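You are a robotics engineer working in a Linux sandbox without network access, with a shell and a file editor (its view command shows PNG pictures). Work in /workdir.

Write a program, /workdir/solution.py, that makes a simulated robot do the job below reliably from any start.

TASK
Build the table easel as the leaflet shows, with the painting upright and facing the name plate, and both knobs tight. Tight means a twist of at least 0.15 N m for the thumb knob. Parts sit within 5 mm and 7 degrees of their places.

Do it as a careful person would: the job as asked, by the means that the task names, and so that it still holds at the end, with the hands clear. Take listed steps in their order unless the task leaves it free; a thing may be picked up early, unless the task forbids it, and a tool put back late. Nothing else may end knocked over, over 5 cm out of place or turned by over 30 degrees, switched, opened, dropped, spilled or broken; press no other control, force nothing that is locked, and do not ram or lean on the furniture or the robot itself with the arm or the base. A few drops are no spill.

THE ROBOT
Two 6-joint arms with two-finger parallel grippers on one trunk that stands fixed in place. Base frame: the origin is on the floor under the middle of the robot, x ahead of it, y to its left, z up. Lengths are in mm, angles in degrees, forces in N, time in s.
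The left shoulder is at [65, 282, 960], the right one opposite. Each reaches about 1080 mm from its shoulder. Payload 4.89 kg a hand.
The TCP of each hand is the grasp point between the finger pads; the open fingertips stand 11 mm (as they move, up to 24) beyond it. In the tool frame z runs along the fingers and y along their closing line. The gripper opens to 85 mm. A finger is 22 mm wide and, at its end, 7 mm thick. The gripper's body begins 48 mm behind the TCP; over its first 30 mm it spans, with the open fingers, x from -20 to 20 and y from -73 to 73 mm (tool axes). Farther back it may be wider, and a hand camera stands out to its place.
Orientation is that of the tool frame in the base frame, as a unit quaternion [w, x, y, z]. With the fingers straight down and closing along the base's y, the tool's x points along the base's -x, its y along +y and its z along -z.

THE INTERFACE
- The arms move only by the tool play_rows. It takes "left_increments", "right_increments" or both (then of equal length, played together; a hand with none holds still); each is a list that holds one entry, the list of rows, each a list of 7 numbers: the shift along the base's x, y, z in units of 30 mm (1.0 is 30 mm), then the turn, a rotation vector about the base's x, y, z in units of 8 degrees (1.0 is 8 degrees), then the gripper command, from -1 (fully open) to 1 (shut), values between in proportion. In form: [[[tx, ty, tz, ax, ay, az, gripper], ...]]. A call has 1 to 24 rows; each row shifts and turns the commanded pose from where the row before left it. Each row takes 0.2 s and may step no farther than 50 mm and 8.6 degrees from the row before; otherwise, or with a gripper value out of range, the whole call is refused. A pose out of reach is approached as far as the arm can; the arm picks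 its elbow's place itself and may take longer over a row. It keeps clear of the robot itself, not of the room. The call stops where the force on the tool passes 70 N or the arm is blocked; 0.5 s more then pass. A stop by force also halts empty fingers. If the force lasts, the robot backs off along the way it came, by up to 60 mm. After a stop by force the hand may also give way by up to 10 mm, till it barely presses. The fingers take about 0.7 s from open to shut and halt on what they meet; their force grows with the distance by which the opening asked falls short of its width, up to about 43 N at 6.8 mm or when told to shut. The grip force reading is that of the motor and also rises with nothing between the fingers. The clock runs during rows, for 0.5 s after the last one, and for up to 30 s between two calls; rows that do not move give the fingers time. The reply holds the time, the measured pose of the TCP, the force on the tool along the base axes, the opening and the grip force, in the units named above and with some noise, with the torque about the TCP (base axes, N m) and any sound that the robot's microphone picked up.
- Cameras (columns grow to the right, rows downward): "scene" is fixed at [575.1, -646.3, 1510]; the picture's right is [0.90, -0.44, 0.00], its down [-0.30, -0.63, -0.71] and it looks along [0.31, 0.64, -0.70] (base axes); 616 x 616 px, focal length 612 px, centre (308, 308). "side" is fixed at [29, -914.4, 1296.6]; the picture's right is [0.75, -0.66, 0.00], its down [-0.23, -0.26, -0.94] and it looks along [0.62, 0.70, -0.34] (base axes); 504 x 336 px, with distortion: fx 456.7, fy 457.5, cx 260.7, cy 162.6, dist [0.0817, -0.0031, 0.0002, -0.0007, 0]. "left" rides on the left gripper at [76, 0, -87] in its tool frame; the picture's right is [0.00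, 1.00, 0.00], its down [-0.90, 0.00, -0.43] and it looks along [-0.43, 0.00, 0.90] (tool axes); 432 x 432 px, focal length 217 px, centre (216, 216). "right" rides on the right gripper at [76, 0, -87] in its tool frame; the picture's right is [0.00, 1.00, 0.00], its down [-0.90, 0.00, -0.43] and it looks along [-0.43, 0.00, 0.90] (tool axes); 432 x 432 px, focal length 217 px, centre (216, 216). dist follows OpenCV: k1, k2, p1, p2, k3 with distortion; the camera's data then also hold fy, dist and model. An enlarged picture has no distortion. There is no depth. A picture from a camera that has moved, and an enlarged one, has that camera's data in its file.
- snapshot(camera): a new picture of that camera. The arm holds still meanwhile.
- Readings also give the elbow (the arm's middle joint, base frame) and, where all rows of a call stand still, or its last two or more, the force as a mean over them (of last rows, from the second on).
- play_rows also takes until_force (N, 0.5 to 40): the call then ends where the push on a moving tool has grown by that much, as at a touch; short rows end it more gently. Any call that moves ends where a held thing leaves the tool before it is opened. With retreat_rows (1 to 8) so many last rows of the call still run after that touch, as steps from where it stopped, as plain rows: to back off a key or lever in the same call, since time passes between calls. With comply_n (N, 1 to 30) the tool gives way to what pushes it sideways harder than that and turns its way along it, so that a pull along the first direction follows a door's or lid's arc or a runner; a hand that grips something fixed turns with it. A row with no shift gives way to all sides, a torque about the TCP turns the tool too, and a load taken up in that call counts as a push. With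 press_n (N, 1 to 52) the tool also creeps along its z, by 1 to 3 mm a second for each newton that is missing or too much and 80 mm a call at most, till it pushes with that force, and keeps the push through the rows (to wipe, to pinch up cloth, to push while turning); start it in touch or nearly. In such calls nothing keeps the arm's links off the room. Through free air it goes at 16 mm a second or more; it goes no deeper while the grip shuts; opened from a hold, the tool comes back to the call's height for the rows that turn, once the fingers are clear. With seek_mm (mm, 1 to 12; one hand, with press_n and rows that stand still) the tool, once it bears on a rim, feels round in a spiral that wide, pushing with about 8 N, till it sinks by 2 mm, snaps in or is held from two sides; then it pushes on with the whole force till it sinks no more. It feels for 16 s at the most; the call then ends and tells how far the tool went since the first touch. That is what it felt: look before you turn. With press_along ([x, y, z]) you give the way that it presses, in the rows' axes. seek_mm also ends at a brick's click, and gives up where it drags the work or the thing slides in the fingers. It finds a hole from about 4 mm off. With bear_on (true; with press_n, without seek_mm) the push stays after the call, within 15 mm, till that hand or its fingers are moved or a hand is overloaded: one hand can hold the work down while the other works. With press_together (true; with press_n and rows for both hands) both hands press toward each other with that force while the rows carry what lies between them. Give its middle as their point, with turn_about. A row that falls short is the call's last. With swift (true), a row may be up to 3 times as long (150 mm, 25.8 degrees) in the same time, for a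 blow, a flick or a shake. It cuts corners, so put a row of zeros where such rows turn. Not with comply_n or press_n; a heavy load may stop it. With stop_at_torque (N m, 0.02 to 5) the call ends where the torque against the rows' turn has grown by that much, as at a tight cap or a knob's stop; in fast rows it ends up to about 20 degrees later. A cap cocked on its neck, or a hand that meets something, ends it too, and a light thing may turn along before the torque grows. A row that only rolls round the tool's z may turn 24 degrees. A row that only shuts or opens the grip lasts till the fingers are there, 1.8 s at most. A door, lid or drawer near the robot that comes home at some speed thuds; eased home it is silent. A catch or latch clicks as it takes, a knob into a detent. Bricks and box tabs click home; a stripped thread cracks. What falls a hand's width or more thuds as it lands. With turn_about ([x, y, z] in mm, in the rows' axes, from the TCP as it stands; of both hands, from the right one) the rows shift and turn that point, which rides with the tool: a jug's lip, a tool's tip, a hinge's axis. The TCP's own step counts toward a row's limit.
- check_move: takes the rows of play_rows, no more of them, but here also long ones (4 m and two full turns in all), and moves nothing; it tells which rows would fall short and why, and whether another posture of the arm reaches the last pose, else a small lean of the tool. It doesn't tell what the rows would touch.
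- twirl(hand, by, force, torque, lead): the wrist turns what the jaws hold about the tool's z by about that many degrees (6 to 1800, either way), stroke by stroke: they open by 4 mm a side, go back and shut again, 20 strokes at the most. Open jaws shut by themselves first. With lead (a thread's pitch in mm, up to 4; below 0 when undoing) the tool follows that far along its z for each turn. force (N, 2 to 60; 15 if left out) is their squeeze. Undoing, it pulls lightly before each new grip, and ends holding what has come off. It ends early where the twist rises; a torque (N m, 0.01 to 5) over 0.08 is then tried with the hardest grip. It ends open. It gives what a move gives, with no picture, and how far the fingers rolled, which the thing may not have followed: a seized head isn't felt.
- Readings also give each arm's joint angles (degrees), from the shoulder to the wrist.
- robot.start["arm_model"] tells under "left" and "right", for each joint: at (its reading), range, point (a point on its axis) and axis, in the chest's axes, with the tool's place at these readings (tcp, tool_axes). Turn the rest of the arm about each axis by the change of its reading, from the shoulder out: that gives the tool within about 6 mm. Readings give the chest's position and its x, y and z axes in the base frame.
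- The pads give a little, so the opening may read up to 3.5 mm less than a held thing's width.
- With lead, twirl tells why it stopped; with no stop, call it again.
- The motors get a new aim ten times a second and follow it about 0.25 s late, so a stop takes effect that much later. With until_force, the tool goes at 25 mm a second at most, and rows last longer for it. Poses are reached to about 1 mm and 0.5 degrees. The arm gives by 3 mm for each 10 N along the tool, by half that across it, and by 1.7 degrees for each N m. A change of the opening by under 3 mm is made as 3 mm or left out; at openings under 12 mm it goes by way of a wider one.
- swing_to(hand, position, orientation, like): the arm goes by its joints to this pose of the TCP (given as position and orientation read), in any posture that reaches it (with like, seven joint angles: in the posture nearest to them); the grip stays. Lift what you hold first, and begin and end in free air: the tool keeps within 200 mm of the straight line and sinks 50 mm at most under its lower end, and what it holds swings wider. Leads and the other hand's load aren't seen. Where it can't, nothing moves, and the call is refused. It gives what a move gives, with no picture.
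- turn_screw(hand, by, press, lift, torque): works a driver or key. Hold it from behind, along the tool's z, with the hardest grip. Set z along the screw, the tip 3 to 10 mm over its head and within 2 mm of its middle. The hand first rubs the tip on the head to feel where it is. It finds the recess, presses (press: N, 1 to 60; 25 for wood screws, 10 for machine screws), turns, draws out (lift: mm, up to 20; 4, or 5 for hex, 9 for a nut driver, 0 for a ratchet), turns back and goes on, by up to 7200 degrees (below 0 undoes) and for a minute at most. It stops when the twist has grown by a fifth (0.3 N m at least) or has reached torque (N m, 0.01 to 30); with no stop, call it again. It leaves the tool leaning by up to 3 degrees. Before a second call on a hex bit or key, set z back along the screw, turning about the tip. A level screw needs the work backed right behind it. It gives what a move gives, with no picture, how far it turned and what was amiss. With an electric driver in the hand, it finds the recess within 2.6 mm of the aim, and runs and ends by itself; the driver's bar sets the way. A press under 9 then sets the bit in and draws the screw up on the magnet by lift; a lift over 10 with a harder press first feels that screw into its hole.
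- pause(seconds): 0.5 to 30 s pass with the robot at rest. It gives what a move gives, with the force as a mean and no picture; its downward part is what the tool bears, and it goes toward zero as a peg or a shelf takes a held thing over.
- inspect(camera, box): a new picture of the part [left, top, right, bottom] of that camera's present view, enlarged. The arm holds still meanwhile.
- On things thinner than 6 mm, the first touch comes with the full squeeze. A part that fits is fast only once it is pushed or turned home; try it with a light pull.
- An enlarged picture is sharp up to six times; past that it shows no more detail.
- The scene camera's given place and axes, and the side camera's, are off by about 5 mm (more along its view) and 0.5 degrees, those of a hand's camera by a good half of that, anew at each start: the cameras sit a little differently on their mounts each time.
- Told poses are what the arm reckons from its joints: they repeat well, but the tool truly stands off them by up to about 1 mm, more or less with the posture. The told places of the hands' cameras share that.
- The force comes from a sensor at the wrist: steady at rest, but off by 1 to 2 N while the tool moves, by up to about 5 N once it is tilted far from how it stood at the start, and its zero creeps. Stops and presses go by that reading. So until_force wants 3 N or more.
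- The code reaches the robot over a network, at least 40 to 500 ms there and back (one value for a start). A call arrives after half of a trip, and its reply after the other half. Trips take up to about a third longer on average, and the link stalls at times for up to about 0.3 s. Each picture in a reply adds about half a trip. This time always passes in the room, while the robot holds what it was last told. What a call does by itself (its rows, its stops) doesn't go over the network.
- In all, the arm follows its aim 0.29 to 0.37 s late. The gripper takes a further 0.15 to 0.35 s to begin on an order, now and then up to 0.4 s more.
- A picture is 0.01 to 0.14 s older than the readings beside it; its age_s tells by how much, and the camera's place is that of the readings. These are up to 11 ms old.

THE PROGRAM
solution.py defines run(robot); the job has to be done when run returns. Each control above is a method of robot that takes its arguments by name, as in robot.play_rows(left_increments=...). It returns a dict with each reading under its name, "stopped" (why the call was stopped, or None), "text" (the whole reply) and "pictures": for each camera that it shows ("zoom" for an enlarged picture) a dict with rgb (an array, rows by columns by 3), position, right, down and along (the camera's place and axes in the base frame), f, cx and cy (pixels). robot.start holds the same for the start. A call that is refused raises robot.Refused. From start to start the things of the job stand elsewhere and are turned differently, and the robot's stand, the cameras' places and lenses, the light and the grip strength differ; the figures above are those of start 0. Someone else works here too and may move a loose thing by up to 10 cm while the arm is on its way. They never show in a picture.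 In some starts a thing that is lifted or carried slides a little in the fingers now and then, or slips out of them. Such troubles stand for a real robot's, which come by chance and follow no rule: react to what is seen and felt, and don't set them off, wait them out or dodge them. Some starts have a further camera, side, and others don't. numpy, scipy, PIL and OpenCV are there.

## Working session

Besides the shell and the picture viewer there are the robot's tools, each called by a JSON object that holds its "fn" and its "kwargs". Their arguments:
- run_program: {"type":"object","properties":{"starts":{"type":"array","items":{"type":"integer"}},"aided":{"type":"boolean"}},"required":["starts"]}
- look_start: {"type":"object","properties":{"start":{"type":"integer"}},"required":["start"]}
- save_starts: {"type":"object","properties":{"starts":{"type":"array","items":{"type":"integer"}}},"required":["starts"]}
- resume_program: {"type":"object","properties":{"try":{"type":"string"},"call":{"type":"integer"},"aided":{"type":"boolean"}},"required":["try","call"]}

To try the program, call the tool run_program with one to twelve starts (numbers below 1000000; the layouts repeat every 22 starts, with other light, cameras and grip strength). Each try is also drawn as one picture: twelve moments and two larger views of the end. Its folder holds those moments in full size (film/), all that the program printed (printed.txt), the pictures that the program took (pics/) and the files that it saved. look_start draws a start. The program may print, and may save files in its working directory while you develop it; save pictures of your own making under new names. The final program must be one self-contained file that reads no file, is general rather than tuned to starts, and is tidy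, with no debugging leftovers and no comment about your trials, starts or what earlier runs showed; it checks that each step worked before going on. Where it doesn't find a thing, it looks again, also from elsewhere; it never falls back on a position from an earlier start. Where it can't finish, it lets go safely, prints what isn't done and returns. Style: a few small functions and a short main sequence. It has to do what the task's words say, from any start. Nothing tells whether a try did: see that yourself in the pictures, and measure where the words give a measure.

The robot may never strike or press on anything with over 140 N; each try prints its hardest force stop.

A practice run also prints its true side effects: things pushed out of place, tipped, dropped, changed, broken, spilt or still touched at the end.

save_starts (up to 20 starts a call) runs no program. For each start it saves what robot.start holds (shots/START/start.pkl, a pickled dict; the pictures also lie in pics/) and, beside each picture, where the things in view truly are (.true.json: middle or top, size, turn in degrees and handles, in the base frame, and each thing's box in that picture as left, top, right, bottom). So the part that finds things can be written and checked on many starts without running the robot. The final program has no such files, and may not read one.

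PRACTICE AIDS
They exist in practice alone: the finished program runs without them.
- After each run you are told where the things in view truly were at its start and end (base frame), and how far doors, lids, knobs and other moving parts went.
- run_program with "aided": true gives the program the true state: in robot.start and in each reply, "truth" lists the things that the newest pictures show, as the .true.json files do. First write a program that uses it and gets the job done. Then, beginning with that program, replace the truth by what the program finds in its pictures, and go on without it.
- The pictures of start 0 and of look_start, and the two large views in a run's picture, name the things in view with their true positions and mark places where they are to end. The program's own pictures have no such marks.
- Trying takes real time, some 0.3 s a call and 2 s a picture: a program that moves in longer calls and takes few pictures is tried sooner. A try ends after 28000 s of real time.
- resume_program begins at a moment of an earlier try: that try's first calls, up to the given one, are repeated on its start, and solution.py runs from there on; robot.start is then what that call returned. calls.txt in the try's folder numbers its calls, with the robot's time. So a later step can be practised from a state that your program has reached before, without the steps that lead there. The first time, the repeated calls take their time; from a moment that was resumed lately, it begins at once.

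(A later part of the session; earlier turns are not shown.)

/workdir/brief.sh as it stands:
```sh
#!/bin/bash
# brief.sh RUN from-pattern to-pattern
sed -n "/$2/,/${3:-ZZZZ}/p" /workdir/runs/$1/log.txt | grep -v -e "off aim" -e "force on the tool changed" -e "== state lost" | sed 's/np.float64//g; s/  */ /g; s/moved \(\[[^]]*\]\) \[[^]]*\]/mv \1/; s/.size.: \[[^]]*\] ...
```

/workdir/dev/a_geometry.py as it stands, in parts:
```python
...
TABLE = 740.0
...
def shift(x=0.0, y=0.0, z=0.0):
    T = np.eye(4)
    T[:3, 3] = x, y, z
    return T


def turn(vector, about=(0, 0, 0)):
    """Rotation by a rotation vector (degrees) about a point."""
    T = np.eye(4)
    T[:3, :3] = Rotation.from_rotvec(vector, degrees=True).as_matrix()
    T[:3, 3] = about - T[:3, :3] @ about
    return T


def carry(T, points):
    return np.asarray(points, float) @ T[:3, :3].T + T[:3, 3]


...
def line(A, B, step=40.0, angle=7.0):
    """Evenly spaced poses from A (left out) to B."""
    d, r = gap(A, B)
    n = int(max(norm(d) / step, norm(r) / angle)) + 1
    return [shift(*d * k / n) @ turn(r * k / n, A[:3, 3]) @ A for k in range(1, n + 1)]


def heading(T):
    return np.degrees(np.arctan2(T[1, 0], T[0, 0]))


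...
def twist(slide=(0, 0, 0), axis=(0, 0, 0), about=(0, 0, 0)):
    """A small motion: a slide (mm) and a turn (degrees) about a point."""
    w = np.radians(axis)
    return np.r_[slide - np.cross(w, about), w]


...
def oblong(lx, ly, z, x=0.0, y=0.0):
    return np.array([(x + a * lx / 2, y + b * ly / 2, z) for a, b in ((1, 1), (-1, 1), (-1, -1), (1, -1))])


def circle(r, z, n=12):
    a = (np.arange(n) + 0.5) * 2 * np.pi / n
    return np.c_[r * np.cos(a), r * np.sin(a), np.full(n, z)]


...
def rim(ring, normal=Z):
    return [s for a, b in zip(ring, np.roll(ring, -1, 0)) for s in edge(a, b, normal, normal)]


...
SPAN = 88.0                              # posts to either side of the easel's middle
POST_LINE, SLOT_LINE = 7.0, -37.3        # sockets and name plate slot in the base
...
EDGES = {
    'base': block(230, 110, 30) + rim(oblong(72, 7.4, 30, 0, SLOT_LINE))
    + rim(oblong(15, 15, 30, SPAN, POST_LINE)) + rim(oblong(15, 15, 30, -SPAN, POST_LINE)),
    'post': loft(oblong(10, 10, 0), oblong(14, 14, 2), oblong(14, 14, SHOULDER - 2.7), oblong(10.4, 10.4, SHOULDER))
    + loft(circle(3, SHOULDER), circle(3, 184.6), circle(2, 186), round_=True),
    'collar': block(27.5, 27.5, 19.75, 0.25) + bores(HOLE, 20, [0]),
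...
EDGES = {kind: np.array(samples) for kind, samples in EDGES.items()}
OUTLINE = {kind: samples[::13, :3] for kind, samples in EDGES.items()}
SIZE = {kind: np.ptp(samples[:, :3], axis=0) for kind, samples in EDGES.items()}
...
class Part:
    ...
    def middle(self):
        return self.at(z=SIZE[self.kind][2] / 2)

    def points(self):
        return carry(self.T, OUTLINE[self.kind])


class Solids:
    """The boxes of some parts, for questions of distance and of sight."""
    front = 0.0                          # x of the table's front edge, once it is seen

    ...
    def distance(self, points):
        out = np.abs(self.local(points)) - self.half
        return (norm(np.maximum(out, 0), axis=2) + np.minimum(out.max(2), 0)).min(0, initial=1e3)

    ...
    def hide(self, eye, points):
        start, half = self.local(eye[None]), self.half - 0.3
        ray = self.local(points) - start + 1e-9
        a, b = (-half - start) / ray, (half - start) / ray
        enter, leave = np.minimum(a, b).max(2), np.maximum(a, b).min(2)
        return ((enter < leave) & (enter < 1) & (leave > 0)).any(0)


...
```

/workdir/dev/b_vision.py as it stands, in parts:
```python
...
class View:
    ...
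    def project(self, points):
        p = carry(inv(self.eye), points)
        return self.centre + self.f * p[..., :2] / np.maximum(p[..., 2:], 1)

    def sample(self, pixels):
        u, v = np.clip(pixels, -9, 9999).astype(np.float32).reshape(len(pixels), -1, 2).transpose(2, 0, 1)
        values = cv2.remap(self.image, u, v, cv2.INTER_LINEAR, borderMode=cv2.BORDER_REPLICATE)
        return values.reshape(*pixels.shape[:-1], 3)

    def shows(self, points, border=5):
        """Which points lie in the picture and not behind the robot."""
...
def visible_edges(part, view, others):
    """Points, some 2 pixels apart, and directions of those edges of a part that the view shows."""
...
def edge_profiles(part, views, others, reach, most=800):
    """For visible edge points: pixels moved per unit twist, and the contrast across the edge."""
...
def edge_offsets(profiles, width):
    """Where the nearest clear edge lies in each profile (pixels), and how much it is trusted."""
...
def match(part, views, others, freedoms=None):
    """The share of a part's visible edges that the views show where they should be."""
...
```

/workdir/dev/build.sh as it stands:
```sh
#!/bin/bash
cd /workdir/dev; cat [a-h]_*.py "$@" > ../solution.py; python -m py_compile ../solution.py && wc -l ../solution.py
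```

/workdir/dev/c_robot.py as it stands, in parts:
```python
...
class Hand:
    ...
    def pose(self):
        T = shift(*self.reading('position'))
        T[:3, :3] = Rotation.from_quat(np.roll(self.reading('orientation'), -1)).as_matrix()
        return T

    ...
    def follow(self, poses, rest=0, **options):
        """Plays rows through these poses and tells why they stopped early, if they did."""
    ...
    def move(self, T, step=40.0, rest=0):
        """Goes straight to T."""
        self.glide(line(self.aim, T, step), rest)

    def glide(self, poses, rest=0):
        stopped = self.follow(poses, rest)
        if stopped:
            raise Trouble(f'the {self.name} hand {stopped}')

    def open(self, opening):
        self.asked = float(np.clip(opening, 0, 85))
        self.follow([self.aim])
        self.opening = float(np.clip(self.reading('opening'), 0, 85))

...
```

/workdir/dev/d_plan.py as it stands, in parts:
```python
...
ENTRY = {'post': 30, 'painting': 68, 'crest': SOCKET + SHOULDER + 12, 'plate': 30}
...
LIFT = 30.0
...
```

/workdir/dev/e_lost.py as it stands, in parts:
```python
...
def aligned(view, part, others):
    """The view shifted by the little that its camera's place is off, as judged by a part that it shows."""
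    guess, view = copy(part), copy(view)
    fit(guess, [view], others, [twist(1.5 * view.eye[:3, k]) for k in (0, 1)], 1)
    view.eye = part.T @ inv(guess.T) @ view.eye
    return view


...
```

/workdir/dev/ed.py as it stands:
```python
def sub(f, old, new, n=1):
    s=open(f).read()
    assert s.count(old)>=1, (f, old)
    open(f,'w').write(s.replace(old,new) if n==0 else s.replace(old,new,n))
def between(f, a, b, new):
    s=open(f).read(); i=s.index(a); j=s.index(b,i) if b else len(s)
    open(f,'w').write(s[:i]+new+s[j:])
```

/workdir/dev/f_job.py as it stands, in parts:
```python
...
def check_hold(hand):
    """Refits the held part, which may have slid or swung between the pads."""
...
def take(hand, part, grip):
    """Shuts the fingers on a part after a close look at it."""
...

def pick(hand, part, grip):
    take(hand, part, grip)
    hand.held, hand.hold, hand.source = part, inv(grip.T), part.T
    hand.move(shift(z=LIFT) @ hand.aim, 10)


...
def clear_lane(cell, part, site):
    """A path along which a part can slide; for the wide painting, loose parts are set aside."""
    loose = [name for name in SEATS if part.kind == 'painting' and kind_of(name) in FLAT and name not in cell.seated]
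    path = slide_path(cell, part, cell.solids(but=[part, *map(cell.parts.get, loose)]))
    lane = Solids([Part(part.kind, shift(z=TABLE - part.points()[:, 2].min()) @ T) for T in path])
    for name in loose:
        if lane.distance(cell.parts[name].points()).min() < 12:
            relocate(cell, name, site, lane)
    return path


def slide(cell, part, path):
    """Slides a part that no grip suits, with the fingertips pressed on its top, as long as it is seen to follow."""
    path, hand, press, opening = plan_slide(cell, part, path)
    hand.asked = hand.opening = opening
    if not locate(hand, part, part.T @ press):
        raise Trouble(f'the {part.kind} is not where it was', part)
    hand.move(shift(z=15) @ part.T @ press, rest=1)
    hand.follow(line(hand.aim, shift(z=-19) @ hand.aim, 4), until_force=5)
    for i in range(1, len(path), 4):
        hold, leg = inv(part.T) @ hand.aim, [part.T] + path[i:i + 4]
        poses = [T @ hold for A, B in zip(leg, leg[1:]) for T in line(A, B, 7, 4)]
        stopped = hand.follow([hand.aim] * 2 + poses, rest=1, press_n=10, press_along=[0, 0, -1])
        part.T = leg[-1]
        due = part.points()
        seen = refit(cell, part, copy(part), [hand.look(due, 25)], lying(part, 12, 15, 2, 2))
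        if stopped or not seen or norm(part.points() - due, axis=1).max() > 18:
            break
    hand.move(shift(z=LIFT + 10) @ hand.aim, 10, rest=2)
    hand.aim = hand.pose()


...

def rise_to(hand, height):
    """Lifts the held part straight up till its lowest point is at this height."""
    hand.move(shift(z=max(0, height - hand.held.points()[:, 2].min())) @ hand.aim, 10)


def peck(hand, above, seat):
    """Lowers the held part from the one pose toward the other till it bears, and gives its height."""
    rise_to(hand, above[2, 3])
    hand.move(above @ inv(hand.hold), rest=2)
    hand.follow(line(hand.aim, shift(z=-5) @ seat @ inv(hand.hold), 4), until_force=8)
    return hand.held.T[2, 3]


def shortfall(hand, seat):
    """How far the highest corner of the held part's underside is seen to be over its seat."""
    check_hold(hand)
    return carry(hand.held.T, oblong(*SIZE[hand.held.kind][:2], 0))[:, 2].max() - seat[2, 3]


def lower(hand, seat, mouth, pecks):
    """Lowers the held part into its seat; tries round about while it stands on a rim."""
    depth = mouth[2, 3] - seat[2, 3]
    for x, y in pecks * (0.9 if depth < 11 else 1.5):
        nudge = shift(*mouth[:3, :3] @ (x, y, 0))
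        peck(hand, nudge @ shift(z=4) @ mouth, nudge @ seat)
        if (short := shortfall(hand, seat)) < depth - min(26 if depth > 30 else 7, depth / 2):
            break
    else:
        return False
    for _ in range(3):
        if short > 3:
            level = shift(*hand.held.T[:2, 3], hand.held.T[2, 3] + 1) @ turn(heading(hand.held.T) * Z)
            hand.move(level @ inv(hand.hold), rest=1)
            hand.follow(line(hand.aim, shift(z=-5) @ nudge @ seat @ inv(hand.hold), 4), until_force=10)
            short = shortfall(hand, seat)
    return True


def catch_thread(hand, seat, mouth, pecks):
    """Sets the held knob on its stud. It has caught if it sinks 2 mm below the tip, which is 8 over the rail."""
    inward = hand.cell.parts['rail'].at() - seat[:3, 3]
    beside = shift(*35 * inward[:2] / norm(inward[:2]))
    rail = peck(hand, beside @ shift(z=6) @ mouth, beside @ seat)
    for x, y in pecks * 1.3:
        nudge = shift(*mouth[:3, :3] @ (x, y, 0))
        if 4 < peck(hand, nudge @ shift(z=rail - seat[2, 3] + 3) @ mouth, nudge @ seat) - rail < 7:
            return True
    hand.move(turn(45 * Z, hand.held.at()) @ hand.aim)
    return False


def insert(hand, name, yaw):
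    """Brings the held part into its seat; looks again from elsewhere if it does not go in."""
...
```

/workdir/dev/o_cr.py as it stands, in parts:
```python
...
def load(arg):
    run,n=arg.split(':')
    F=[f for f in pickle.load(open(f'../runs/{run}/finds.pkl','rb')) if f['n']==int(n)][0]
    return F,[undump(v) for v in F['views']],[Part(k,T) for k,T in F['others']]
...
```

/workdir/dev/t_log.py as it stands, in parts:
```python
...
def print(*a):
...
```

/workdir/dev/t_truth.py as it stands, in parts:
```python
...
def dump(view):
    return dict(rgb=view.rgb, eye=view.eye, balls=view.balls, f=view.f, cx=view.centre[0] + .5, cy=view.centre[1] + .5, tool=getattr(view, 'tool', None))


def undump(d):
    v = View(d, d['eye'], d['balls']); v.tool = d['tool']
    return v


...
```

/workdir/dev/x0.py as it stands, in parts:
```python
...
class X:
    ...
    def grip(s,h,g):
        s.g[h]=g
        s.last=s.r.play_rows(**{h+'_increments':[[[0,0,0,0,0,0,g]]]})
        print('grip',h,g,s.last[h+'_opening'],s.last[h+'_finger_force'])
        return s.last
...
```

```bash
cd /workdir; cp -r dev dev_bak7; cd dev; cat > /tmp/e1.py <<'EOF'
import sys; sys.path.insert(0,'/workdir/dev')
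from ed import *
f='f_job.py'
between(f,'def rise_to(','def catch_thread(','''def peck(hand, above, seat):
    """Lowers the held part from the one pose toward the other till it bears, and gives its height."""
    rise_to(hand, above[2, 3])
    hand.move(above @ inv(hand.hold), rest=2)
    hand.follow(line(hand.aim, shift(z=-5) @ seat @ inv(hand.hold), 4), until_force=8)
    return hand.held.T[2, 3]


def shortfall(hand, seat):
    """How far the held part is seen to be over its seat."""
    check_hold(hand)
    return hand.held.underside() - seat[2, 3]


def ease_home(hand, seat, short):
    """Works a part that has entered down to its seat. The bar is shifted till its groove takes the painting."""
    part = hand.held
    for x, y in ((2, 0), (4, 0), (2, 2), (2, -2), (4, 3), (4, -3)) if part.kind == 'bar' else [(0, 0)] * 2:
        if short > 3:
            aim = seat @ shift(x * np.sign(part.T[2, 0]), y)
            above = shift(*(aim if part.kind == 'bar' else part.T)[:2, 3], part.underside() + 2)
            peck(hand, above @ turn(heading(part.T) * Z), aim)
            short = min(short, shortfall(hand, seat))
    return short < 6


def lower(hand, seat, mouth, pecks):
    """Lowers the held part into its seat; tries round about while it stands on a rim."""
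    depth = mouth[2, 3] - seat[2, 3]
    for x, y in pecks * (0.9 if depth < 11 else 1.5):
        peck(hand, mouth @ shift(x, y, 4), seat @ shift(x, y))
        if (short := shortfall(hand, seat)) < depth - min(26 if depth > 30 else 7, depth / 2):
            return ease_home(hand, seat @ shift(x, y), short)
    return False


''')
sub(f,'''        nudge = shift(*mouth[:3, :3] @ (x, y, 0))
        if 4 < peck(hand, nudge @ shift(z=rail - seat[2, 3] + 3) @ mouth, nudge @ seat) - rail < 7:''',
'''        if 4 < peck(hand, mouth @ shift(x, y, rail - seat[2, 3] + 3), seat @ shift(x, y)) - rail < 7:''')
sub(f,'''def pick(hand, part, grip):
    take(hand, part, grip)
    hand.held, hand.hold, hand.source = part, inv(grip.T), part.T
    hand.move(shift(z=LIFT) @ hand.aim, 10)
''','''def rise_to(hand, height):
    """Levels the held part by raising its low side, so that it cannot jam, and lifts it to this height."""
    part = hand.held
    level = shift(*part.T[:2, 3], part.underside()) @ turn(heading(part.T) * Z)
    poses = line(part.T, level, 4, 2) + line(level, shift(z=max(0, height - level[2, 3])) @ level, 10)
    hand.glide([T @ inv(hand.hold) for T in poses])


def pick(hand, part, grip):
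    """Takes a part and lifts it; one that hangs on the posts is lifted right off them."""
    take(hand, part, grip)
    hand.held, hand.hold, hand.source = part, inv(grip.T), part.T
    axes = carry(hand.cell.parts['base'].T, list(product((SPAN, -SPAN), [POST_LINE], range(34, 190, 4))))
    if 'post 2' in hand.cell.seated and part.T[2, 2] > 0.98 and Solids([part]).distance(axes).min() < -2:
        rise_to(hand, TABLE + ENTRY['bar'] + 16)
    else:
        hand.move(shift(z=LIFT) @ hand.aim, 10)
''')
sub(f,'''        if lane.distance(cell.parts[name].points()).min() < 12:
''','''        points = cell.parts[name].points()
        if lane.distance(points).min() < 12 < Solids([part]).distance(points).min():
''')
sub(f,'''    hand.move(shift(z=LIFT + 10) @ hand.aim, 10, rest=2)
    hand.aim = hand.pose()
''','''    clear = shift(z=LIFT + 10) @ hand.aim
    hand.follow(line(hand.aim, clear, 10))
    hand.move(clear, 10, rest=2)
    hand.aim = hand.pose()
''')
sub('a_geometry.py','''    def points(self):
        return carry(self.T, OUTLINE[self.kind])
''','''    def points(self):
        return carry(self.T, OUTLINE[self.kind])

    def underside(self):
        """The height of the highest corner of its underside."""
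        return carry(self.T, oblong(*SIZE[self.kind][:2], 0))[:, 2].max()
''')
EOF
python /tmp/e1.py; cat lib.py o_cr.py o_f.py o_list.py o_right.py
```

```text
import glob, os
_d=os.path.dirname(os.path.abspath(__file__))
for _f in sorted(glob.glob(_d+'/[a-h]_*.py'))+[_d+'/t_truth.py']:
    exec(compile(open(_f).read(),_f,'exec'))
import pickle, time
from PIL import Image
np.set_printoptions(precision=2,suppress=True,linewidth=160)
def sheet(ims,cols,f='/tmp/m.png'):
    h=max(i.shape[0] for i in ims); w=max(i.shape[1] for i in ims)
    M=np.zeros((-(-len(ims)//cols)*h,cols*w,3),'u1')
    for k,i in enumerate(ims): M[k//cols*h:k//cols*h+i.shape[0],k%cols*w:k%cols*w+i.shape[1]]=i
    Image.fromarray(M).save(f)
class _R: pass
def load_state(f):
    st=pickle.load(open(f,'rb')); r=_R(); r.start=pickle.load(open(_d+'/../shots/0/start.pkl','rb'))
    cell=Cell(r); restore(cell,st); return cell
from lib import *
import sys
def load(arg):
    run,n=arg.split(':')
    F=[f for f in pickle.load(open(f'../runs/{run}/finds.pkl','rb')) if f['n']==int(n)][0]
    return F,[undump(v) for v in F['views']],[Part(k,T) for k,T in F['others']]
if __name__=='__main__':
  ims=[]
  for arg in ('026_start115:98','026_start116:102'):
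    F,views,others=load(arg)
    p=Part('crest',F['guesses'][0])
    for _ in range(2): print(settle(p,views,others,0.6))
    tr=[aligned(v,p,others) for v in views]
    print(settle(p,tr,others,0.3),[round(match(p,[v],others),2) for v in tr],p.middle(),F['t'])
    ims+=[overlay(v,[p],others,2)[150:714,150:714] for v in tr]
  sheet(ims,3)
from lib import *
import sys
for arg in sys.argv[1:]:
    run,n=arg.split(':')
    F=[f for f in pickle.load(open(f'../runs/{run}/finds.pkl','rb')) if f['n']==int(n)][0]
    views=[undump(v) for v in F['views']]; others=[Part(k,T) for k,T in F['others']]
    print(arg,F['kind'],F['t'],[round(v.f) for v in views])
    ims=[]
    for T in F['guesses']:
        p=Part(F['kind'],T); print(' guess',match(p,views,others),[round(match(p,[v],others),2) for v in views])
        print(' settle',settle(p,views,others,1.0),[round(match(p,[v],others),2) for v in views], p.middle())
        ims+=[overlay(v,[p],others) for v in views]
        q,p=best_flip(p,views,others,F['last']); print(' flip',q)
    sheet(ims,4,f'/tmp/m_{run}_{n}.png')
from lib import *
import glob
for f in sorted(glob.glob('../runs/*/finds.pkl')):
    for F in pickle.load(open(f,'rb')):
        t=F['t']; 
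        if F['found'] is not None and t:
            p=Part(F['kind'],F['found']); e=norm(p.middle()-t['centre'])
            if e>10:
                lf=[Part(k,T) for k,T in F['others'] if k=='leaflet']
                print(f.split('/')[2],F['n'],F['kind'],p.middle().round(),'leaflet dist',lf and Solids(lf).distance(p.points()).min().round(), lf and lf[0].at().round(), 'other', Solids([Part(k,T) for k,T in F['others'] if k!='leaflet']).distance(p.points()).min().round())
from lib import *
import sys, lib
def tilt(T): return round(float(np.degrees(np.arccos(np.clip(T[2,2],-1,1)))))
def camlean(T): return (180-tilt(T))*(-1 if T[2,0]>0 else 1)
def play(cell,name):
    part=cell.parts[name]; site=cell.parts['base'].T; out=[]; t=time.time(); start=part.middle()[:2].round()
    for _ in range(6):
        c,h,g,goal=plan_seating(cell,name,site)
        if h: out.append('SEAT %s c%.0f w%.0f %d>%d'%(h.name[0],c,g.width,camlean(part.T@g.T),camlean(goal@g.T))); break
        spot,h,g=plan_relocation(cell,name,site,Solids([]))
        if spot is None:
            def fake(cell,n,site,lane):
                s,h,g=plan_relocation(cell,n,site,lane); out.append('(%s %s)'%(n,'NO' if s is None else s[:2,3].round()))
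                if s is not None: cell.parts[n].T=s
            lib.relocate=fake
            path=clear_lane(cell,part,site)
            try: path,h,press,op=plan_slide(cell,part,path)
            except Trouble as e: out.append('STUCK %d'%len(path)); break
            part.T=path[-1]; out.append('[slide %s %d %s]'%(h.name[0],len(path),part.middle()[:2].round()))
            if slide_left(cell,part,cell.solids(but=[part]))==0:
                axis=abs(part.T[2,:3]).argmax(); part.T=turn(np.degrees(np.cross(part.T[:3,axis],Z))/part.T[2,axis],part.middle())@part.T
                part.T=shift(z=TABLE-part.points()[:,2].min())@part.T
            continue
        out.append('[%s c%.0f w%.0f %d>%d tilt %d %s]'%(h.name[0],g.cost,g.width,camlean(part.T@g.T),camlean(spot@g.T),tilt(spot),spot[:2,3].round()) if h else 'DRAG'); part.T=spot
    print(name,start,' '.join(out),'%.0fs'%(time.time()-t),flush=True)
if __name__=='__main__':
  rng=np.random.default_rng(int(sys.argv[1]))
  for f in sys.argv[2:]:
    run,name,*st=f.split(':'); name=name.replace('_',' ')
    if st: play(load_state(f'../runs/{run}/state_{st[0]}.pkl'),name); continue
    prev=(['site']+list(SEATS))[list(SEATS).index(name)].replace(' ','')
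    cell=load_state(f'../runs/{run}/state_{prev}.pkl'); site=cell.parts['base'].T; kind=kind_of(name); part=cell.parts[name]; home=part.middle()
    ways={'post':[90*X],'crest':[90*X],'plate':[90*X,-90*X,180*X,0*X],'collar':[90*X],'knob':[90*X,180*X,45*X,130*X],'painting':[90*X,-90*X]}.get(kind,[90*X,180*X,20*Y])
    for way in ways:
      for rep in range(2):
        while True:
            T=shift(*(home[:2]+rng.uniform(0,0.7)*(site[:2,3]-home[:2])+rng.normal(0,70,2)))@turn(rng.uniform(0,360)*Z)@resting(kind,way)
            if cell.solids(but=[part]).distance(Part(kind,T).points()).min()>1 and on_table(cell,Part(kind,T).points(),0): break
        keep={n:p.T for n,p in cell.parts.items()}; part.T=T; play(cell,name)
        for n in keep: cell.parts[n].T=keep[n]
```

```bash
cd /workdir/dev; cat > o_inv.py <<'EOF'
from lib import *
import glob
rows=[]
for f in sorted(glob.glob('../runs/*/finds.pkl')):
    run=f.split('/')[2]
    for F in pickle.load(open(f,'rb')):
        t=F['t']
        d=norm((np.array(t['centre'])-F['centre'])[:2]) if t else -1
        e=norm(Part(F['kind'],F['found']).middle()-t['centre']) if t and F['found'] is not None else None
        st='none' if F['found'] is None else 'ok' if e is not None and e<6 else 'FALSE'
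        rows.append((run,F['n'],F['kind'],round(d),st,t and t.get('tilt'),t and t['foot_top_z']))
from collections import Counter
print(len(rows),Counter((r[4],0<=r[3]<130) for r in rows))
for r in rows:
    if r[4]=='FALSE' or (r[4]=='none' and 0<=r[3]<130): print(r)
EOF
python o_inv.py
```

```text
383 Counter({('ok', True): 150, ('none', False): 145, ('FALSE', False): 50, ('none', True): 23, ('ok', False): 8, ('FALSE', True): 7})
('021_start108', 42, 'collar', 1, 'none', 90, [740.0, 768.0])
('021_start108', 48, 'collar', 442, 'FALSE', 90, [740.0, 768.0])
('021_start108', 49, 'collar', 394, 'FALSE', 90, [740.0, 768.0])
('021_start108', 56, 'collar', 303, 'FALSE', 90, [740.0, 768.0])
('021_start108', 68, 'collar', 0, 'none', 90, [740.0, 768.0])
('021_start109', 14, 'post', 431, 'FALSE', 0, [746.0, 932.0])
('021_start109', 15, 'post', 413, 'FALSE', 0, [746.0, 932.0])
('021_start109', 20, 'post', 431, 'FALSE', 0, [746.0, 932.0])
('021_start109', 21, 'post', 452, 'FALSE', 0, [746.0, 932.0])
('021_start110', 35, 'collar', 0, 'none', 180, [740.0, 760.0])
('021_start111', 42, 'collar', 1, 'none', 180, [740.0, 760.0])
('021_start111', 44, 'collar', 1, 'none', 180, [740.0, 760.0])
('021_start111', 47, 'collar', 0, 'none', 180, [740.0, 760.0])
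('021_start113', 8, 'post', 227, 'FALSE', 98, [743.0, 781.0])
('021_start113', 10, 'post', 426, 'FALSE', 98, [743.0, 781.0])
('021_start113', 24, 'post', 2, 'none', 0, [746.0, 932.0])
('021_start113', 26, 'post', 1, 'none', 0, [746.0, 932.0])
('025_start38', 22, 'knob', 69, 'none', 0, [740.0, 760.0])
('026_start114', 119, 'crest', 43, 'none', 122, [732.0, 795.0])
('026_start114', 121, 'crest', 228, 'FALSE', 122, [732.0, 795.0])
('026_start115', 69, 'knob', 81, 'none', 90, [736.0, 770.0])
('026_start115', 98, 'crest', 3, 'none', 65, [727.0, 798.0])
('026_start115', 99, 'crest', 74, 'none', 65, [727.0, 798.0])
('026_start116', 102, 'crest', 4, 'none', 91, [739.0, 753.0])
('026_start116', 106, 'crest', 34, 'none', 91, [739.0, 753.0])
('026_start116', 113, 'crest', 469, 'FALSE', 91, [739.0, 753.0])
('026_start117', 42, 'painting', 72, 'FALSE', 0, [758.0, 848.0])
('026_start117', 44, 'painting', 32, 'FALSE', 0, [758.0, 848.0])
('026_start117', 45, 'painting', 30, 'none', 0, [758.0, 848.0])
('026_start117', 46, 'painting', 142, 'FALSE', 0, [758.0, 848.0])
('026_start117', 47, 'painting', 79, 'FALSE', 0, [758.0, 848.0])
('026_start117', 51, 'painting', 57, 'FALSE', 0, [758.0, 848.0])
('026_start117', 52, 'painting', 133, 'FALSE', 0, [758.0, 848.0])
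('026_start119', 54, 'painting', 493, 'FALSE', 90, [760.0, 766.0])
('026_start119', 56, 'painting', 349, 'FALSE', 90, [760.0, 766.0])
('026_start119', 58, 'painting', 352, 'FALSE', 90, [760.0, 766.0])
('026_start120', 92, 'crest', 83, 'none', 91, [739.0, 753.0])
('026_start120', 93, 'crest', 268, 'FALSE', 91, [739.0, 753.0])
('026_start120', 96, 'crest', 100, 'none', 91, [739.0, 753.0])
('026_start120', 98, 'crest', 274, 'FALSE', 91, [739.0, 753.0])
('026_start121', 85, 'knob', 55, 'none', 180, [0.0, 20.0])
('026_start122', 61, 'rail', 101, 'none', 90, [740.0, 797.0])
('026_start122', 72, 'rail', 292, 'FALSE', 90, [0.0, 26.0])
('026_start122', 75, 'rail', 94, 'FALSE', 90, [0.0, 26.0])
('026_start122', 79, 'rail', 112, 'FALSE', 90, [0.0, 26.0])
('026_start122', 80, 'rail', 249, 'FALSE', 90, [0.0, 26.0])
('026_start122', 84, 'rail', 330, 'FALSE', 90, [0.0, 26.0])
('026_start122', 86, 'rail', 131, 'FALSE', 90, [0.0, 26.0])
('026_start122', 87, 'rail', 210, 'FALSE', 90, [0.0, 26.0])
('026_start122', 91, 'rail', 210, 'FALSE', 90, [0.0, 26.0])
('026_start122', 93, 'rail', 136, 'FALSE', 90, [0.0, 26.0])
('026_start122', 94, 'rail', 153, 'FALSE', 90, [0.0, 26.0])
('026_start122', 98, 'rail', 231, 'FALSE', 90, [0.0, 26.0])
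('026_start122', 99, 'rail', 248, 'FALSE', 90, [0.0, 26.0])
('026_start122', 103, 'rail', 253, 'FALSE', 90, [0.0, 26.0])
('026_start122', 104, 'rail', 263, 'FALSE', 90, [0.0, 26.0])
('026_start123', 42, 'painting', 59, 'FALSE', 21, [770.0, 856.0])
('026_start123', 43, 'painting', 97, 'none', 21, [770.0, 856.0])
('026_start123', 44, 'painting', 199, 'FALSE', 21, [770.0, 856.0])
('026_start123', 45, 'painting', 332, 'FALSE', 21, [770.0, 856.0])
('026_start123', 53, 'painting', 185, 'FALSE', 21, [770.0, 856.0])
('026_start124', 46, 'ledge', 15, 'none', 37, [798.0, 946.0])
('026_start124', 50, 'ledge', 198, 'FALSE', 37, [798.0, 946.0])
('026_start124', 54, 'ledge', 292, 'FALSE', 37, [798.0, 946.0])
('026_start124', 56, 'ledge', 271, 'FALSE', 37, [798.0, 946.0])
('026_start124', 57, 'ledge', 204, 'FALSE', 37, [798.0, 946.0])
('026_start124', 61, 'ledge', 202, 'FALSE', 37, [798.0, 946.0])
('026_start124', 62, 'ledge', 208, 'FALSE', 37, [798.0, 946.0])
('026_start124', 67, 'ledge', 240, 'FALSE', 37, [798.0, 946.0])
('026_start124', 68, 'ledge', 206, 'FALSE', 37, [798.0, 946.0])
('026_start124', 73, 'ledge', 240, 'FALSE', 37, [798.0, 946.0])
('026_start124', 75, 'ledge', 329, 'FALSE', 37, [798.0, 946.0])
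('026_start124', 77, 'ledge', 63, 'none', 37, [798.0, 946.0])
('026_start124', 79, 'ledge', 263, 'FALSE', 37, [798.0, 946.0])
('026_start124', 80, 'ledge', 215, 'FALSE', 37, [798.0, 946.0])
('026_start124', 82, 'ledge', 204, 'FALSE', 37, [798.0, 946.0])
('026_start124', 84, 'ledge', 320, 'FALSE', 37, [798.0, 946.0])
('026_start124', 85, 'ledge', 388, 'FALSE', 37, [798.0, 946.0])
('026_start124', 87, 'ledge', 323, 'FALSE', 37, [798.0, 946.0])
('026_start124', 88, 'ledge', 426, 'FALSE', 37, [798.0, 946.0])
```

```bash
cd /workdir/dev; cat > o_feat.py <<'EOF'
from lib import *
import glob
def slack(part, others):
    own, theirs = carry(part.T, EDGES[part.kind][::3, :3]), np.vstack([carry(o.T, EDGES[o.kind][::3, :3]) for o in others])
    near = np.r_[own[np.minimum(Solids(others).distance(own), own[:, 2] - TABLE) < 3], theirs[Solids([part]).distance(theirs) < 3]]
    return ((near - part.middle()) @ circle(1, 0).T).max(0, initial=-99).min()
def strength(part,views,others):
    gains, profiles = edge_profiles(part, views, others, 9)
    off,tr=edge_offsets(profiles,1.5)
    return np.mean(tr)
out=[]
for f in sorted(glob.glob('../runs/*/finds.pkl')):
    run=f.split('/')[2]
    for F in pickle.load(open(f,'rb')):
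        t=F['t']
        if F['found'] is None or not t: continue
        p=Part(F['kind'],F['found']); e=norm(p.middle()-t['centre'])
        views=[undump(v) for v in F['views']]; others=[Part(k,T) for k,T in F['others']]
        tr=[aligned(v,p,others) for v in views]
        fr=np.array([twist(e_) for e_ in (X,Y,Z)]+[twist(axis=60/SIZE[p.kind].max()*e_,about=p.middle()) for e_ in (X,Y,Z)])
        ins=(Solids([o for o in others if o.kind!='post' or p.kind=='post']).distance(p.points())<-1.5).mean()
        out.append((e>6,run,F['n'],F['kind'],round(e),round(match(p,tr,others),2),round(match(p,tr,others,fr),2),round(strength(p,tr,others),2),round(slack(p,others),1),round(ins,2),sum(len(visible_edges(p,v,others)[0]) for v in views)))
pickle.dump(out,open('/tmp/feat.pkl','wb'))
for r in sorted(out):
    if r[0] or r[5]<0.8 or r[6]<0.7 or r[8]<0 or r[9]>0.03: print(*r)
EOF
time python o_feat.py
```

```text
False 021_start108 31 post 0 0.78 0.75 0.52 24.4 0.0 1850
False 021_start111 25 post 1 0.81 0.79 0.64 8.1 0.16 790
False 021_start111 26 post 2 0.85 0.84 0.6 8.1 0.16 1400
False 021_start113 12 post 1 0.87 0.81 0.69 -4.7 0.0 1153
False 021_start113 13 post 2 0.75 0.7 0.53 -3.2 0.01 1687
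False 021_start113 23 post 2 0.78 0.8 0.51 7.8 0.16 708
False 021_start113 25 post 1 0.77 0.79 0.55 8.0 0.16 787
False 021_start113 27 post 1 0.78 0.82 0.55 8.0 0.16 808
False 021_start113 28 post 1 0.78 0.79 0.5 8.0 0.16 1597
False 024_start38 1 painting 1 0.98 0.98 0.87 -0.5 0.0 1204
False 025_start38 4 painting 1 0.91 0.91 0.84 -30.7 0.0 856
False 025_start38 5 painting 2 0.83 0.83 0.74 -32.5 0.0 2061
False 025_start38 12 painting 1 0.87 0.85 0.75 -34.7 0.0 1005
False 025_start38 13 painting 2 0.84 0.84 0.75 -32.6 0.0 2053
False 026_start114 84 knob 1 0.64 0.63 0.41 11.3 0.0 1339
False 026_start114 88 knob 1 0.63 0.58 0.4 4.5 0.0 1162
False 026_start114 92 knob 1 0.66 0.66 0.35 7.8 0.0 1091
False 026_start114 100 knob 1 0.72 0.71 0.49 11.2 0.0 1241
False 026_start114 104 knob 0 0.77 0.77 0.56 6.2 0.0 994
False 026_start115 71 knob 1 0.79 0.8 0.59 5.6 0.0 1112
False 026_start115 97 crest 2 0.73 0.72 0.48 7.3 0.0 620
False 026_start116 101 crest 2 0.65 0.64 0.42 10.3 0.0 749
False 026_start125 82 painting 1 0.96 0.95 0.74 11.2 0.34 1651
False 026_start125 86 bar 2 0.78 0.8 0.54 32.5 0.0 1682
True 021_start108 48 collar 394 0.55 0.53 0.31 10.1 0.21 144
True 021_start108 49 collar 486 0.71 0.63 0.47 0.7 0.02 160
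True 021_start108 56 collar 480 0.61 0.77 0.48 3.1 0.02 78
True 021_start109 14 post 434 0.88 0.83 0.72 11.9 0.0 926
True 021_start109 15 post 448 0.92 0.88 0.79 11.9 0.0 2137
True 021_start109 20 post 451 0.88 0.84 0.73 12.6 0.0 968
True 021_start109 21 post 449 0.94 0.91 0.79 12.9 0.0 1976
True 021_start113 8 post 239 0.75 0.76 0.51 8.0 0.16 950
True 021_start113 10 post 238 0.85 0.84 0.57 7.8 0.15 441
True 026_start114 121 crest 325 0.54 0.51 0.34 16.2 0.56 234
True 026_start116 113 crest 366 0.58 0.55 0.4 -1.0 0.0 369
True 026_start117 42 painting 172 0.71 0.62 0.5 -6.2 0.0 769
True 026_start117 44 painting 32 0.65 0.59 0.45 8.0 0.34 808
True 026_start117 46 painting 80 0.7 0.64 0.47 -14.6 0.09 986
True 026_start117 47 painting 107 0.65 0.63 0.53 4.8 0.17 1190
True 026_start117 51 painting 133 0.67 0.61 0.43 -19.9 0.0 648
True 026_start117 52 painting 67 0.66 0.58 0.48 -53.9 0.0 963
True 026_start119 54 painting 346 0.66 0.61 0.4 -45.0 0.0 923
True 026_start119 56 painting 282 0.71 0.67 0.52 60.2 0.0 933
True 026_start119 58 painting 309 0.69 0.63 0.43 7.8 0.0 977
True 026_start120 93 crest 327 0.62 0.59 0.41 -4.1 0.0 239
True 026_start120 98 crest 374 0.64 0.61 0.46 -99.0 0.0 391
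True 026_start122 72 rail 853 0.67 0.57 0.42 -99.0 0.0 1672
True 026_start122 75 rail 757 0.7 0.57 0.38 33.2 0.0 1354
True 026_start122 79 rail 791 0.69 0.6 0.4 -99.0 0.0 1269
True 026_start122 80 rail 812 0.66 0.54 0.52 32.6 0.0 840
True 026_start122 84 rail 808 0.74 0.64 0.54 -37.2 0.0 1478
True 026_start122 86 rail 790 0.82 0.72 0.6 -99.0 0.0 1099
True 026_start122 87 rail 794 0.76 0.63 0.54 -99.0 0.0 1713
True 026_start122 91 rail 789 0.73 0.61 0.48 -99.0 0.0 1382
True 026_start122 93 rail 784 0.76 0.65 0.56 -99.0 0.0 1435
True 026_start122 94 rail 787 0.85 0.72 0.65 -99.0 0.0 1249
True 026_start122 98 rail 787 0.82 0.7 0.55 -99.0 0.0 1426
True 026_start122 99 rail 786 0.77 0.65 0.51 -99.0 0.0 1933
True 026_start122 103 rail 787 0.65 0.55 0.4 28.1 0.0 1275
True 026_start122 104 rail 789 0.69 0.57 0.51 26.8 0.0 1744
True 026_start123 42 painting 105 0.66 0.59 0.51 45.9 0.54 335
True 026_start123 44 painting 333 0.68 0.66 0.4 -99.0 0.0 920
True 026_start123 45 painting 511 0.69 0.6 0.56 -23.2 0.0 167
True 026_start123 53 painting 192 0.67 0.62 0.47 -99.0 0.0 974
True 026_start124 50 ledge 240 0.78 0.72 0.6 23.3 0.0 1076
True 026_start124 54 ledge 247 0.66 0.62 0.43 -86.3 0.0 1437
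True 026_start124 56 ledge 230 0.7 0.62 0.53 25.1 0.0 980
True 026_start124 57 ledge 229 0.72 0.59 0.5 5.0 0.0 1814
True 026_start124 61 ledge 235 0.8 0.67 0.6 29.8 0.0 1202
True 026_start124 62 ledge 232 0.76 0.62 0.49 27.2 0.0 1820
True 026_start124 67 ledge 230 0.74 0.65 0.58 -15.4 0.0 700
True 026_start124 68 ledge 229 0.71 0.59 0.51 -21.5 0.0 1827
True 026_start124 73 ledge 267 0.69 0.61 0.45 27.0 0.0 1551
True 026_start124 75 ledge 501 0.77 0.68 0.49 26.6 0.0 1042
True 026_start124 79 ledge 238 0.75 0.65 0.55 -35.4 0.0 512
True 026_start124 80 ledge 272 0.66 0.57 0.46 19.6 0.0 1188
True 026_start124 82 ledge 269 0.66 0.58 0.46 23.8 0.0 1340
True 026_start124 84 ledge 400 0.7 0.63 0.5 5.7 0.0 1349
True 026_start124 85 ledge 371 0.69 0.62 0.62 20.9 0.32 1067
True 026_start124 87 ledge 440 0.73 0.64 0.47 28.8 0.0 995
True 026_start124 88 ledge 440 0.65 0.51 0.43 29.4 0.0 1800
real	0m51.598s
user	0m51.167s
sys	0m0.458s
```

```bash
cd /workdir/dev; cat > o_feat2.py <<'EOF'
from lib import *
import glob
def colour(part,views,others):
    lx,ly,lz=SIZE[part.kind]
    core=carry(part.T,np.array(list(product(np.linspace(-.3,.3,5)*lx,np.linspace(-.3,.3,3)*ly,np.linspace(.2,.8,5)*lz))))
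    out=[]
    for v in views:
        ring=np.r_[part.middle()[:2],TABLE]+np.vstack([circle(r,0,24) for r in (40,70,100,130)])
        sol=Solids([part,*others])
        ring=ring[v.shows(ring)&~sol.hide(v.eye[:3,3],ring)]
        pts=core[v.shows(core)&~Solids(others).hide(v.eye[:3,3],core)]
        if len(pts) and len(ring)>2:
            out+=list(2*np.log(v.sample(v.project(pts))/np.median(v.sample(v.project(ring)),axis=0))@np.float32([[1, 0, 0], [-1, -1, 1], [0, 1, 0]]))
    return np.median(out,axis=0) if out else np.zeros(3)
out=[]
for f in sorted(glob.glob('../runs/*/finds.pkl')):
    run=f.split('/')[2]
    for F in pickle.load(open(f,'rb')):
        t=F['t']
        if F['found'] is None or not t: continue
        p=Part(F['kind'],F['found']); e=norm(p.middle()-t['centre'])
        views=[undump(v) for v in F['views']]; others=[Part(k,T) for k,T in F['others']]
        out.append((F['kind'],e>6,run[:3]+run[9:],F['n'],colour(p,views,others)))
from itertools import groupby
for k,g in groupby(sorted(out,key=lambda r:r[:4]),key=lambda r:r[:2]):
    g=list(g); C=np.array([r[4] for r in g])
    print(k,len(g),'lo',C.min(0),'med',np.median(C,0),'hi',C.max(0),' dist',np.sort(norm(C/(0.08,0.08,0.25),axis=1)).round(1)[::1 if not k[1] else -1][:7])
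EOF
time python o_feat2.py
```

```text
('bar', np.False_) 11 lo [ 0.1  -0.23  0.08] med [ 0.17 -0.14  0.12] hi [ 0.28 -0.05  0.23]  dist [1.6 2.  2.1 2.5 2.6 2.7 2.7]
('collar', np.False_) 14 lo [-0.02 -1.15 -0.4 ] med [ 0.09 -0.69 -0.06] hi [ 0.13 -0.43  0.38]  dist [5.4 6.  6.9 7.6 7.9 8.3 8.6]
('collar', np.True_) 3 lo [-0.03 -0.03 -0.13] med [0.   0.07 0.05] hi [0.06 0.09 0.21]  dist [1.4 0.9 0.9]
('crest', np.False_) 2 lo [-0.08 -0.04 -0.23] med [-0.    0.03  0.06] hi [0.08 0.1  0.36]  dist [1.5 2.1]
('crest', np.True_) 4 lo [-0.01  0.02 -0.99] med [ 0.    0.03 -0.06] hi [0.02 0.16 0.07]  dist [4.4 0.8 0.5 0.4]
('knob', np.False_) 14 lo [ 0.62  0.07 -0.94] med [ 0.68  0.17 -0.68] hi [ 0.77  0.23 -0.58]  dist [8.5 8.7 8.9 9.  9.1 9.1 9.2]
('ledge', np.False_) 4 lo [-0.99  0.31 -0.44] med [-0.85  0.36  0.2 ] hi [-0.78  0.38  0.23]  dist [10.7 11.4 11.9 13.1]
('ledge', np.True_) 17 lo [-0.17 -0.02 -0.11] med [-0.01  0.03  0.05] hi [0.   0.31 0.42]  dist [4.7 0.9 0.7 0.6 0.6 0.6 0.5]
('painting', np.False_) 63 lo [-0.2  -0.03 -0.2 ] med [-0.15  0.25  0.5 ] hi [0.02 0.32 0.85]  dist [0.8 0.8 0.9 0.9 0.9 0.9 0.9]
('painting', np.True_) 13 lo [-0.16 -0.01 -0.6 ] med [-0.    0.02 -0.01] hi [0.02 0.31 0.47]  dist [4.8 3.6 1.7 0.6 0.5 0.5 0.4]
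('post', np.False_) 44 lo [-0.03 -0.11 -0.33] med [0.02 0.02 0.26] hi [0.12 0.07 0.53]  dist [0.8 0.8 0.8 0.8 0.9 0.9 1.1]
('post', np.True_) 6 lo [ 0.03 -0.03 -0.15] med [ 0.05 -0.02  0.34] hi [0.07 0.01 0.5 ]  dist [2.1 1.9 1.6 1.3 1.  0.9]
('rail', np.False_) 6 lo [ 0.02  0.11 -0.26] med [ 0.04  0.16 -0.23] hi [ 0.06  0.18 -0.15]  dist [1.7 2.  2.2 2.4 2.5 2.6]
('rail', np.True_) 14 lo [-0.02 -0.01 -0.06] med [-0.01  0.02  0.01] hi [-0.    0.04  0.04]  dist [0.5 0.4 0.3 0.3 0.3 0.3 0.3]
real	0m2.980s
user	0m2.538s
sys	0m0.341s
```

```bash
cd /workdir; python mont.py /tmp/m.png 1 1500 runs/026_start117/f042_find.jpg runs/026_start117/f045_find.jpg runs/026_start123/f042_find.jpg runs/026_start124/f046_find.jpg; cat mont.py; ./brief.sh 026_start117 "FORCED DROP painting" | head -14;  ./brief.sh 026_start123 "FORCED DROP painting" | head -8
```

```text
import sys
from PIL import Image, ImageDraw
out=sys.argv[1]; cols=int(sys.argv[2]); size=int(sys.argv[3]); fs=sys.argv[4:]
rows=(len(fs)+cols-1)//cols
M=Image.new('RGB',(cols*size,rows*size))
for i,f in enumerate(fs):
    im=Image.open(f).convert('RGB'); s=size/max(im.size); im=im.resize((int(im.size[0]*s),int(im.size[1]*s)),Image.LANCZOS)
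    ImageDraw.Draw(im).text((3,3),'/'.join(f.split('/')[-3:])[-40:],fill=(255,0,255))
    M.paste(im,((i%cols)*size,(i//cols)*size))
M.save(out)
FORCED DROP painting row 5 of 18 [ 898.64 -156.35 1036.62]
Trying again: forced drop of painting.
 stock [((34.1), 'painting'), ((2.7), 'crest'), ((1.7), 'collar 1'), ((1.3), 'rail')] 16 table [ 575. -552.5 1021.1 697.5]
 find#42 [189] painting at [ 899. -156.] -> tilt 144 q 0.73 err [ 36.5 166.6 -23.7] true ([934.0, -219.0, 803.0], 0, 758.0) cpu 17
 find#43 [198] painting at [971. -52.] -> None true ([934.0, -219.0, 803.0], 0, 758.0) cpu 49
 find#44 [207] painting at [ 965. -211.] -> tilt 166 q 0.51 err [ 29.8 3.3 -11.1] true ([934.0, -219.0, 803.0], 0, 758.0) cpu 16
 find#45 [215] painting at [ 964. -216.] -> None true ([934.0, -219.0, 803.0], 0, 758.0) cpu 52
 find#46 [223] painting at [ 899. -356.] -> tilt 3 q 0.67 err [ 22.7 -76. -7. ] true ([934.0, -219.0, 803.0], 0, 758.0) cpu 17
 find#47 [232] painting at [ 957. -295.] -> tilt 22 q 0.59 err [106.3 -8.1 -12.9] true ([934.0, -219.0, 803.0], 0, 758.0) cpu 17
 pick painting right lean 22 w 6 cost 12.6 at [1057.29 -226.85 748.49] 91
 fit#48 [234] t=532 locate painting q=0.50 mv [8.65 3.11 0.01] err [114.92 -4.95 -12.84] yaw 90.7/-116.0 z[758.0, 848.0]
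 fit#49 [236] t=534 take painting q=0.43 mv [3.08 1.04 0. ] err [118.05 -3.91 -12.82] yaw 90.8/-116.0 z[758.0, 848.0]
Trying again: the painting is not where it was.
 stock [((34.3), 'painting'), ((2.9), 'crest'), ((1.7), 'collar 1'), ((1.2), 'plate')] 16 table [ 575. -552.5 1021.1 697.5]
FORCED DROP painting row 8 of 16 [ 790.25 -33.14 1036.34]
Trying again: forced drop of painting.
 TILTED {'name': 'panel painting', 'centre': [792.0, -92.0, 813.0], 'yaw': -56.0, 'tilt': 21, 'foot_top_z': [770.0, 856.0]}
 stock [((199.9), 'painting'), ((2.0), 'post 1'), ((1.6), 'crest'), ((1.6), 'bar')] 16 table [ 575. -607.5 1006.51 675. ]
 find#42 [193] painting at [790. -33.] -> tilt 133 q 0.38 err [-46.4 85.3 -40.2] true ([792.0, -92.0, 813.0], 21, 770.0) cpu 18
 find#43 [204] painting at [746. -7.] -> None true ([792.0, -92.0, 813.0], 21, 770.0) cpu 48
 find#44 [214] painting at [ 846. -283.] -> tilt 29 q 0.59 err [ 182.2 -277.1 -25.9] true ([792.0, -92.0, 813.0], 21, 770.0) cpu 51
 find#45 [223] painting at [ 974. -369.] -> tilt 89 q 0.28 err [ 309.3 -406.5 -18.7] true ([792.0, -92.0, 813.0], 21, 770.0) cpu 49
```

View /tmp/m.png

```text
read_image /tmp/m.png failed: ret.returncode=1, ret.stderr=b'convert: the picture is 1500x6000 pixels; each side may be at most 4096\n'
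```

```bash
cd /workdir; cat > vs.py <<'EOF'
import sys
from PIL import Image
w=int(sys.argv[2]); ims=[Image.open(f).convert('RGB') for f in sys.argv[3:]]
ims=[i.resize((w,int(i.size[1]*w/i.size[0])),Image.LANCZOS) for i in ims]
M=Image.new('RGB',(w,sum(i.size[1] for i in ims))); y=0
for i in ims: M.paste(i,(0,y)); y+=i.size[1]
M.save(sys.argv[1])
EOF
python vs.py /tmp/m.png 1300 runs/026_start117/f042_find.jpg runs/026_start117/f045_find.jpg runs/026_start123/f042_find.jpg runs/026_start124/f046_find.jpg
```

```text
(no output)
```

View /tmp/m.png

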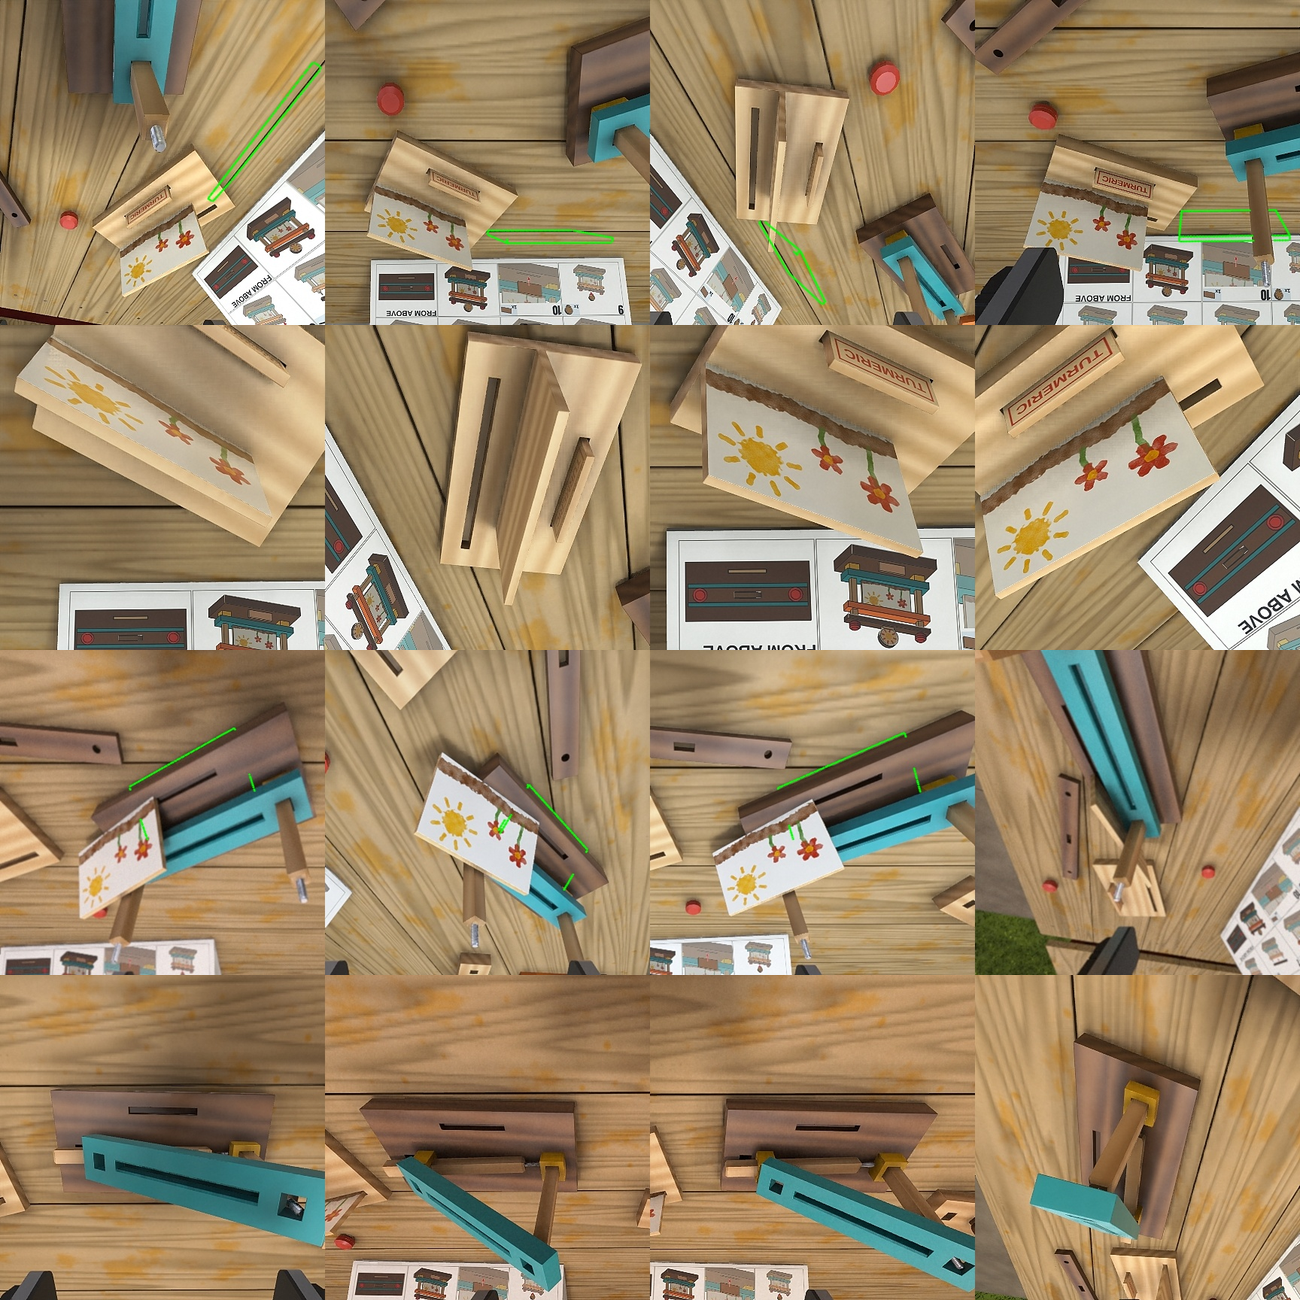

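```bash
cd /workdir; grep -h -B4 "slipped in the fingers" runs/02*/log.txt | grep -v "off aim" | cut -c1-130 | sed 's/moved.*//' | grep -v -e "== state" -e "^--" | awk '{printf "%s | ", $0} /slipped/{print ""}' | sed 's/  */ /g' | cut -c1-330
```

```text
 fit#34 [167] t=330 locate collar q=0.82 | fit#35 [169] t=332 take collar q=0.99 | [174] stop: stopped in row 24 (left hand): the held thing left the tool; the comma F [1.6, 0.3, -0.9] M [-0.11, 0.19, -0.07] | [174] heard: ['heard: thud'] | Trying again: the collar slipped in the fingers. | 
```

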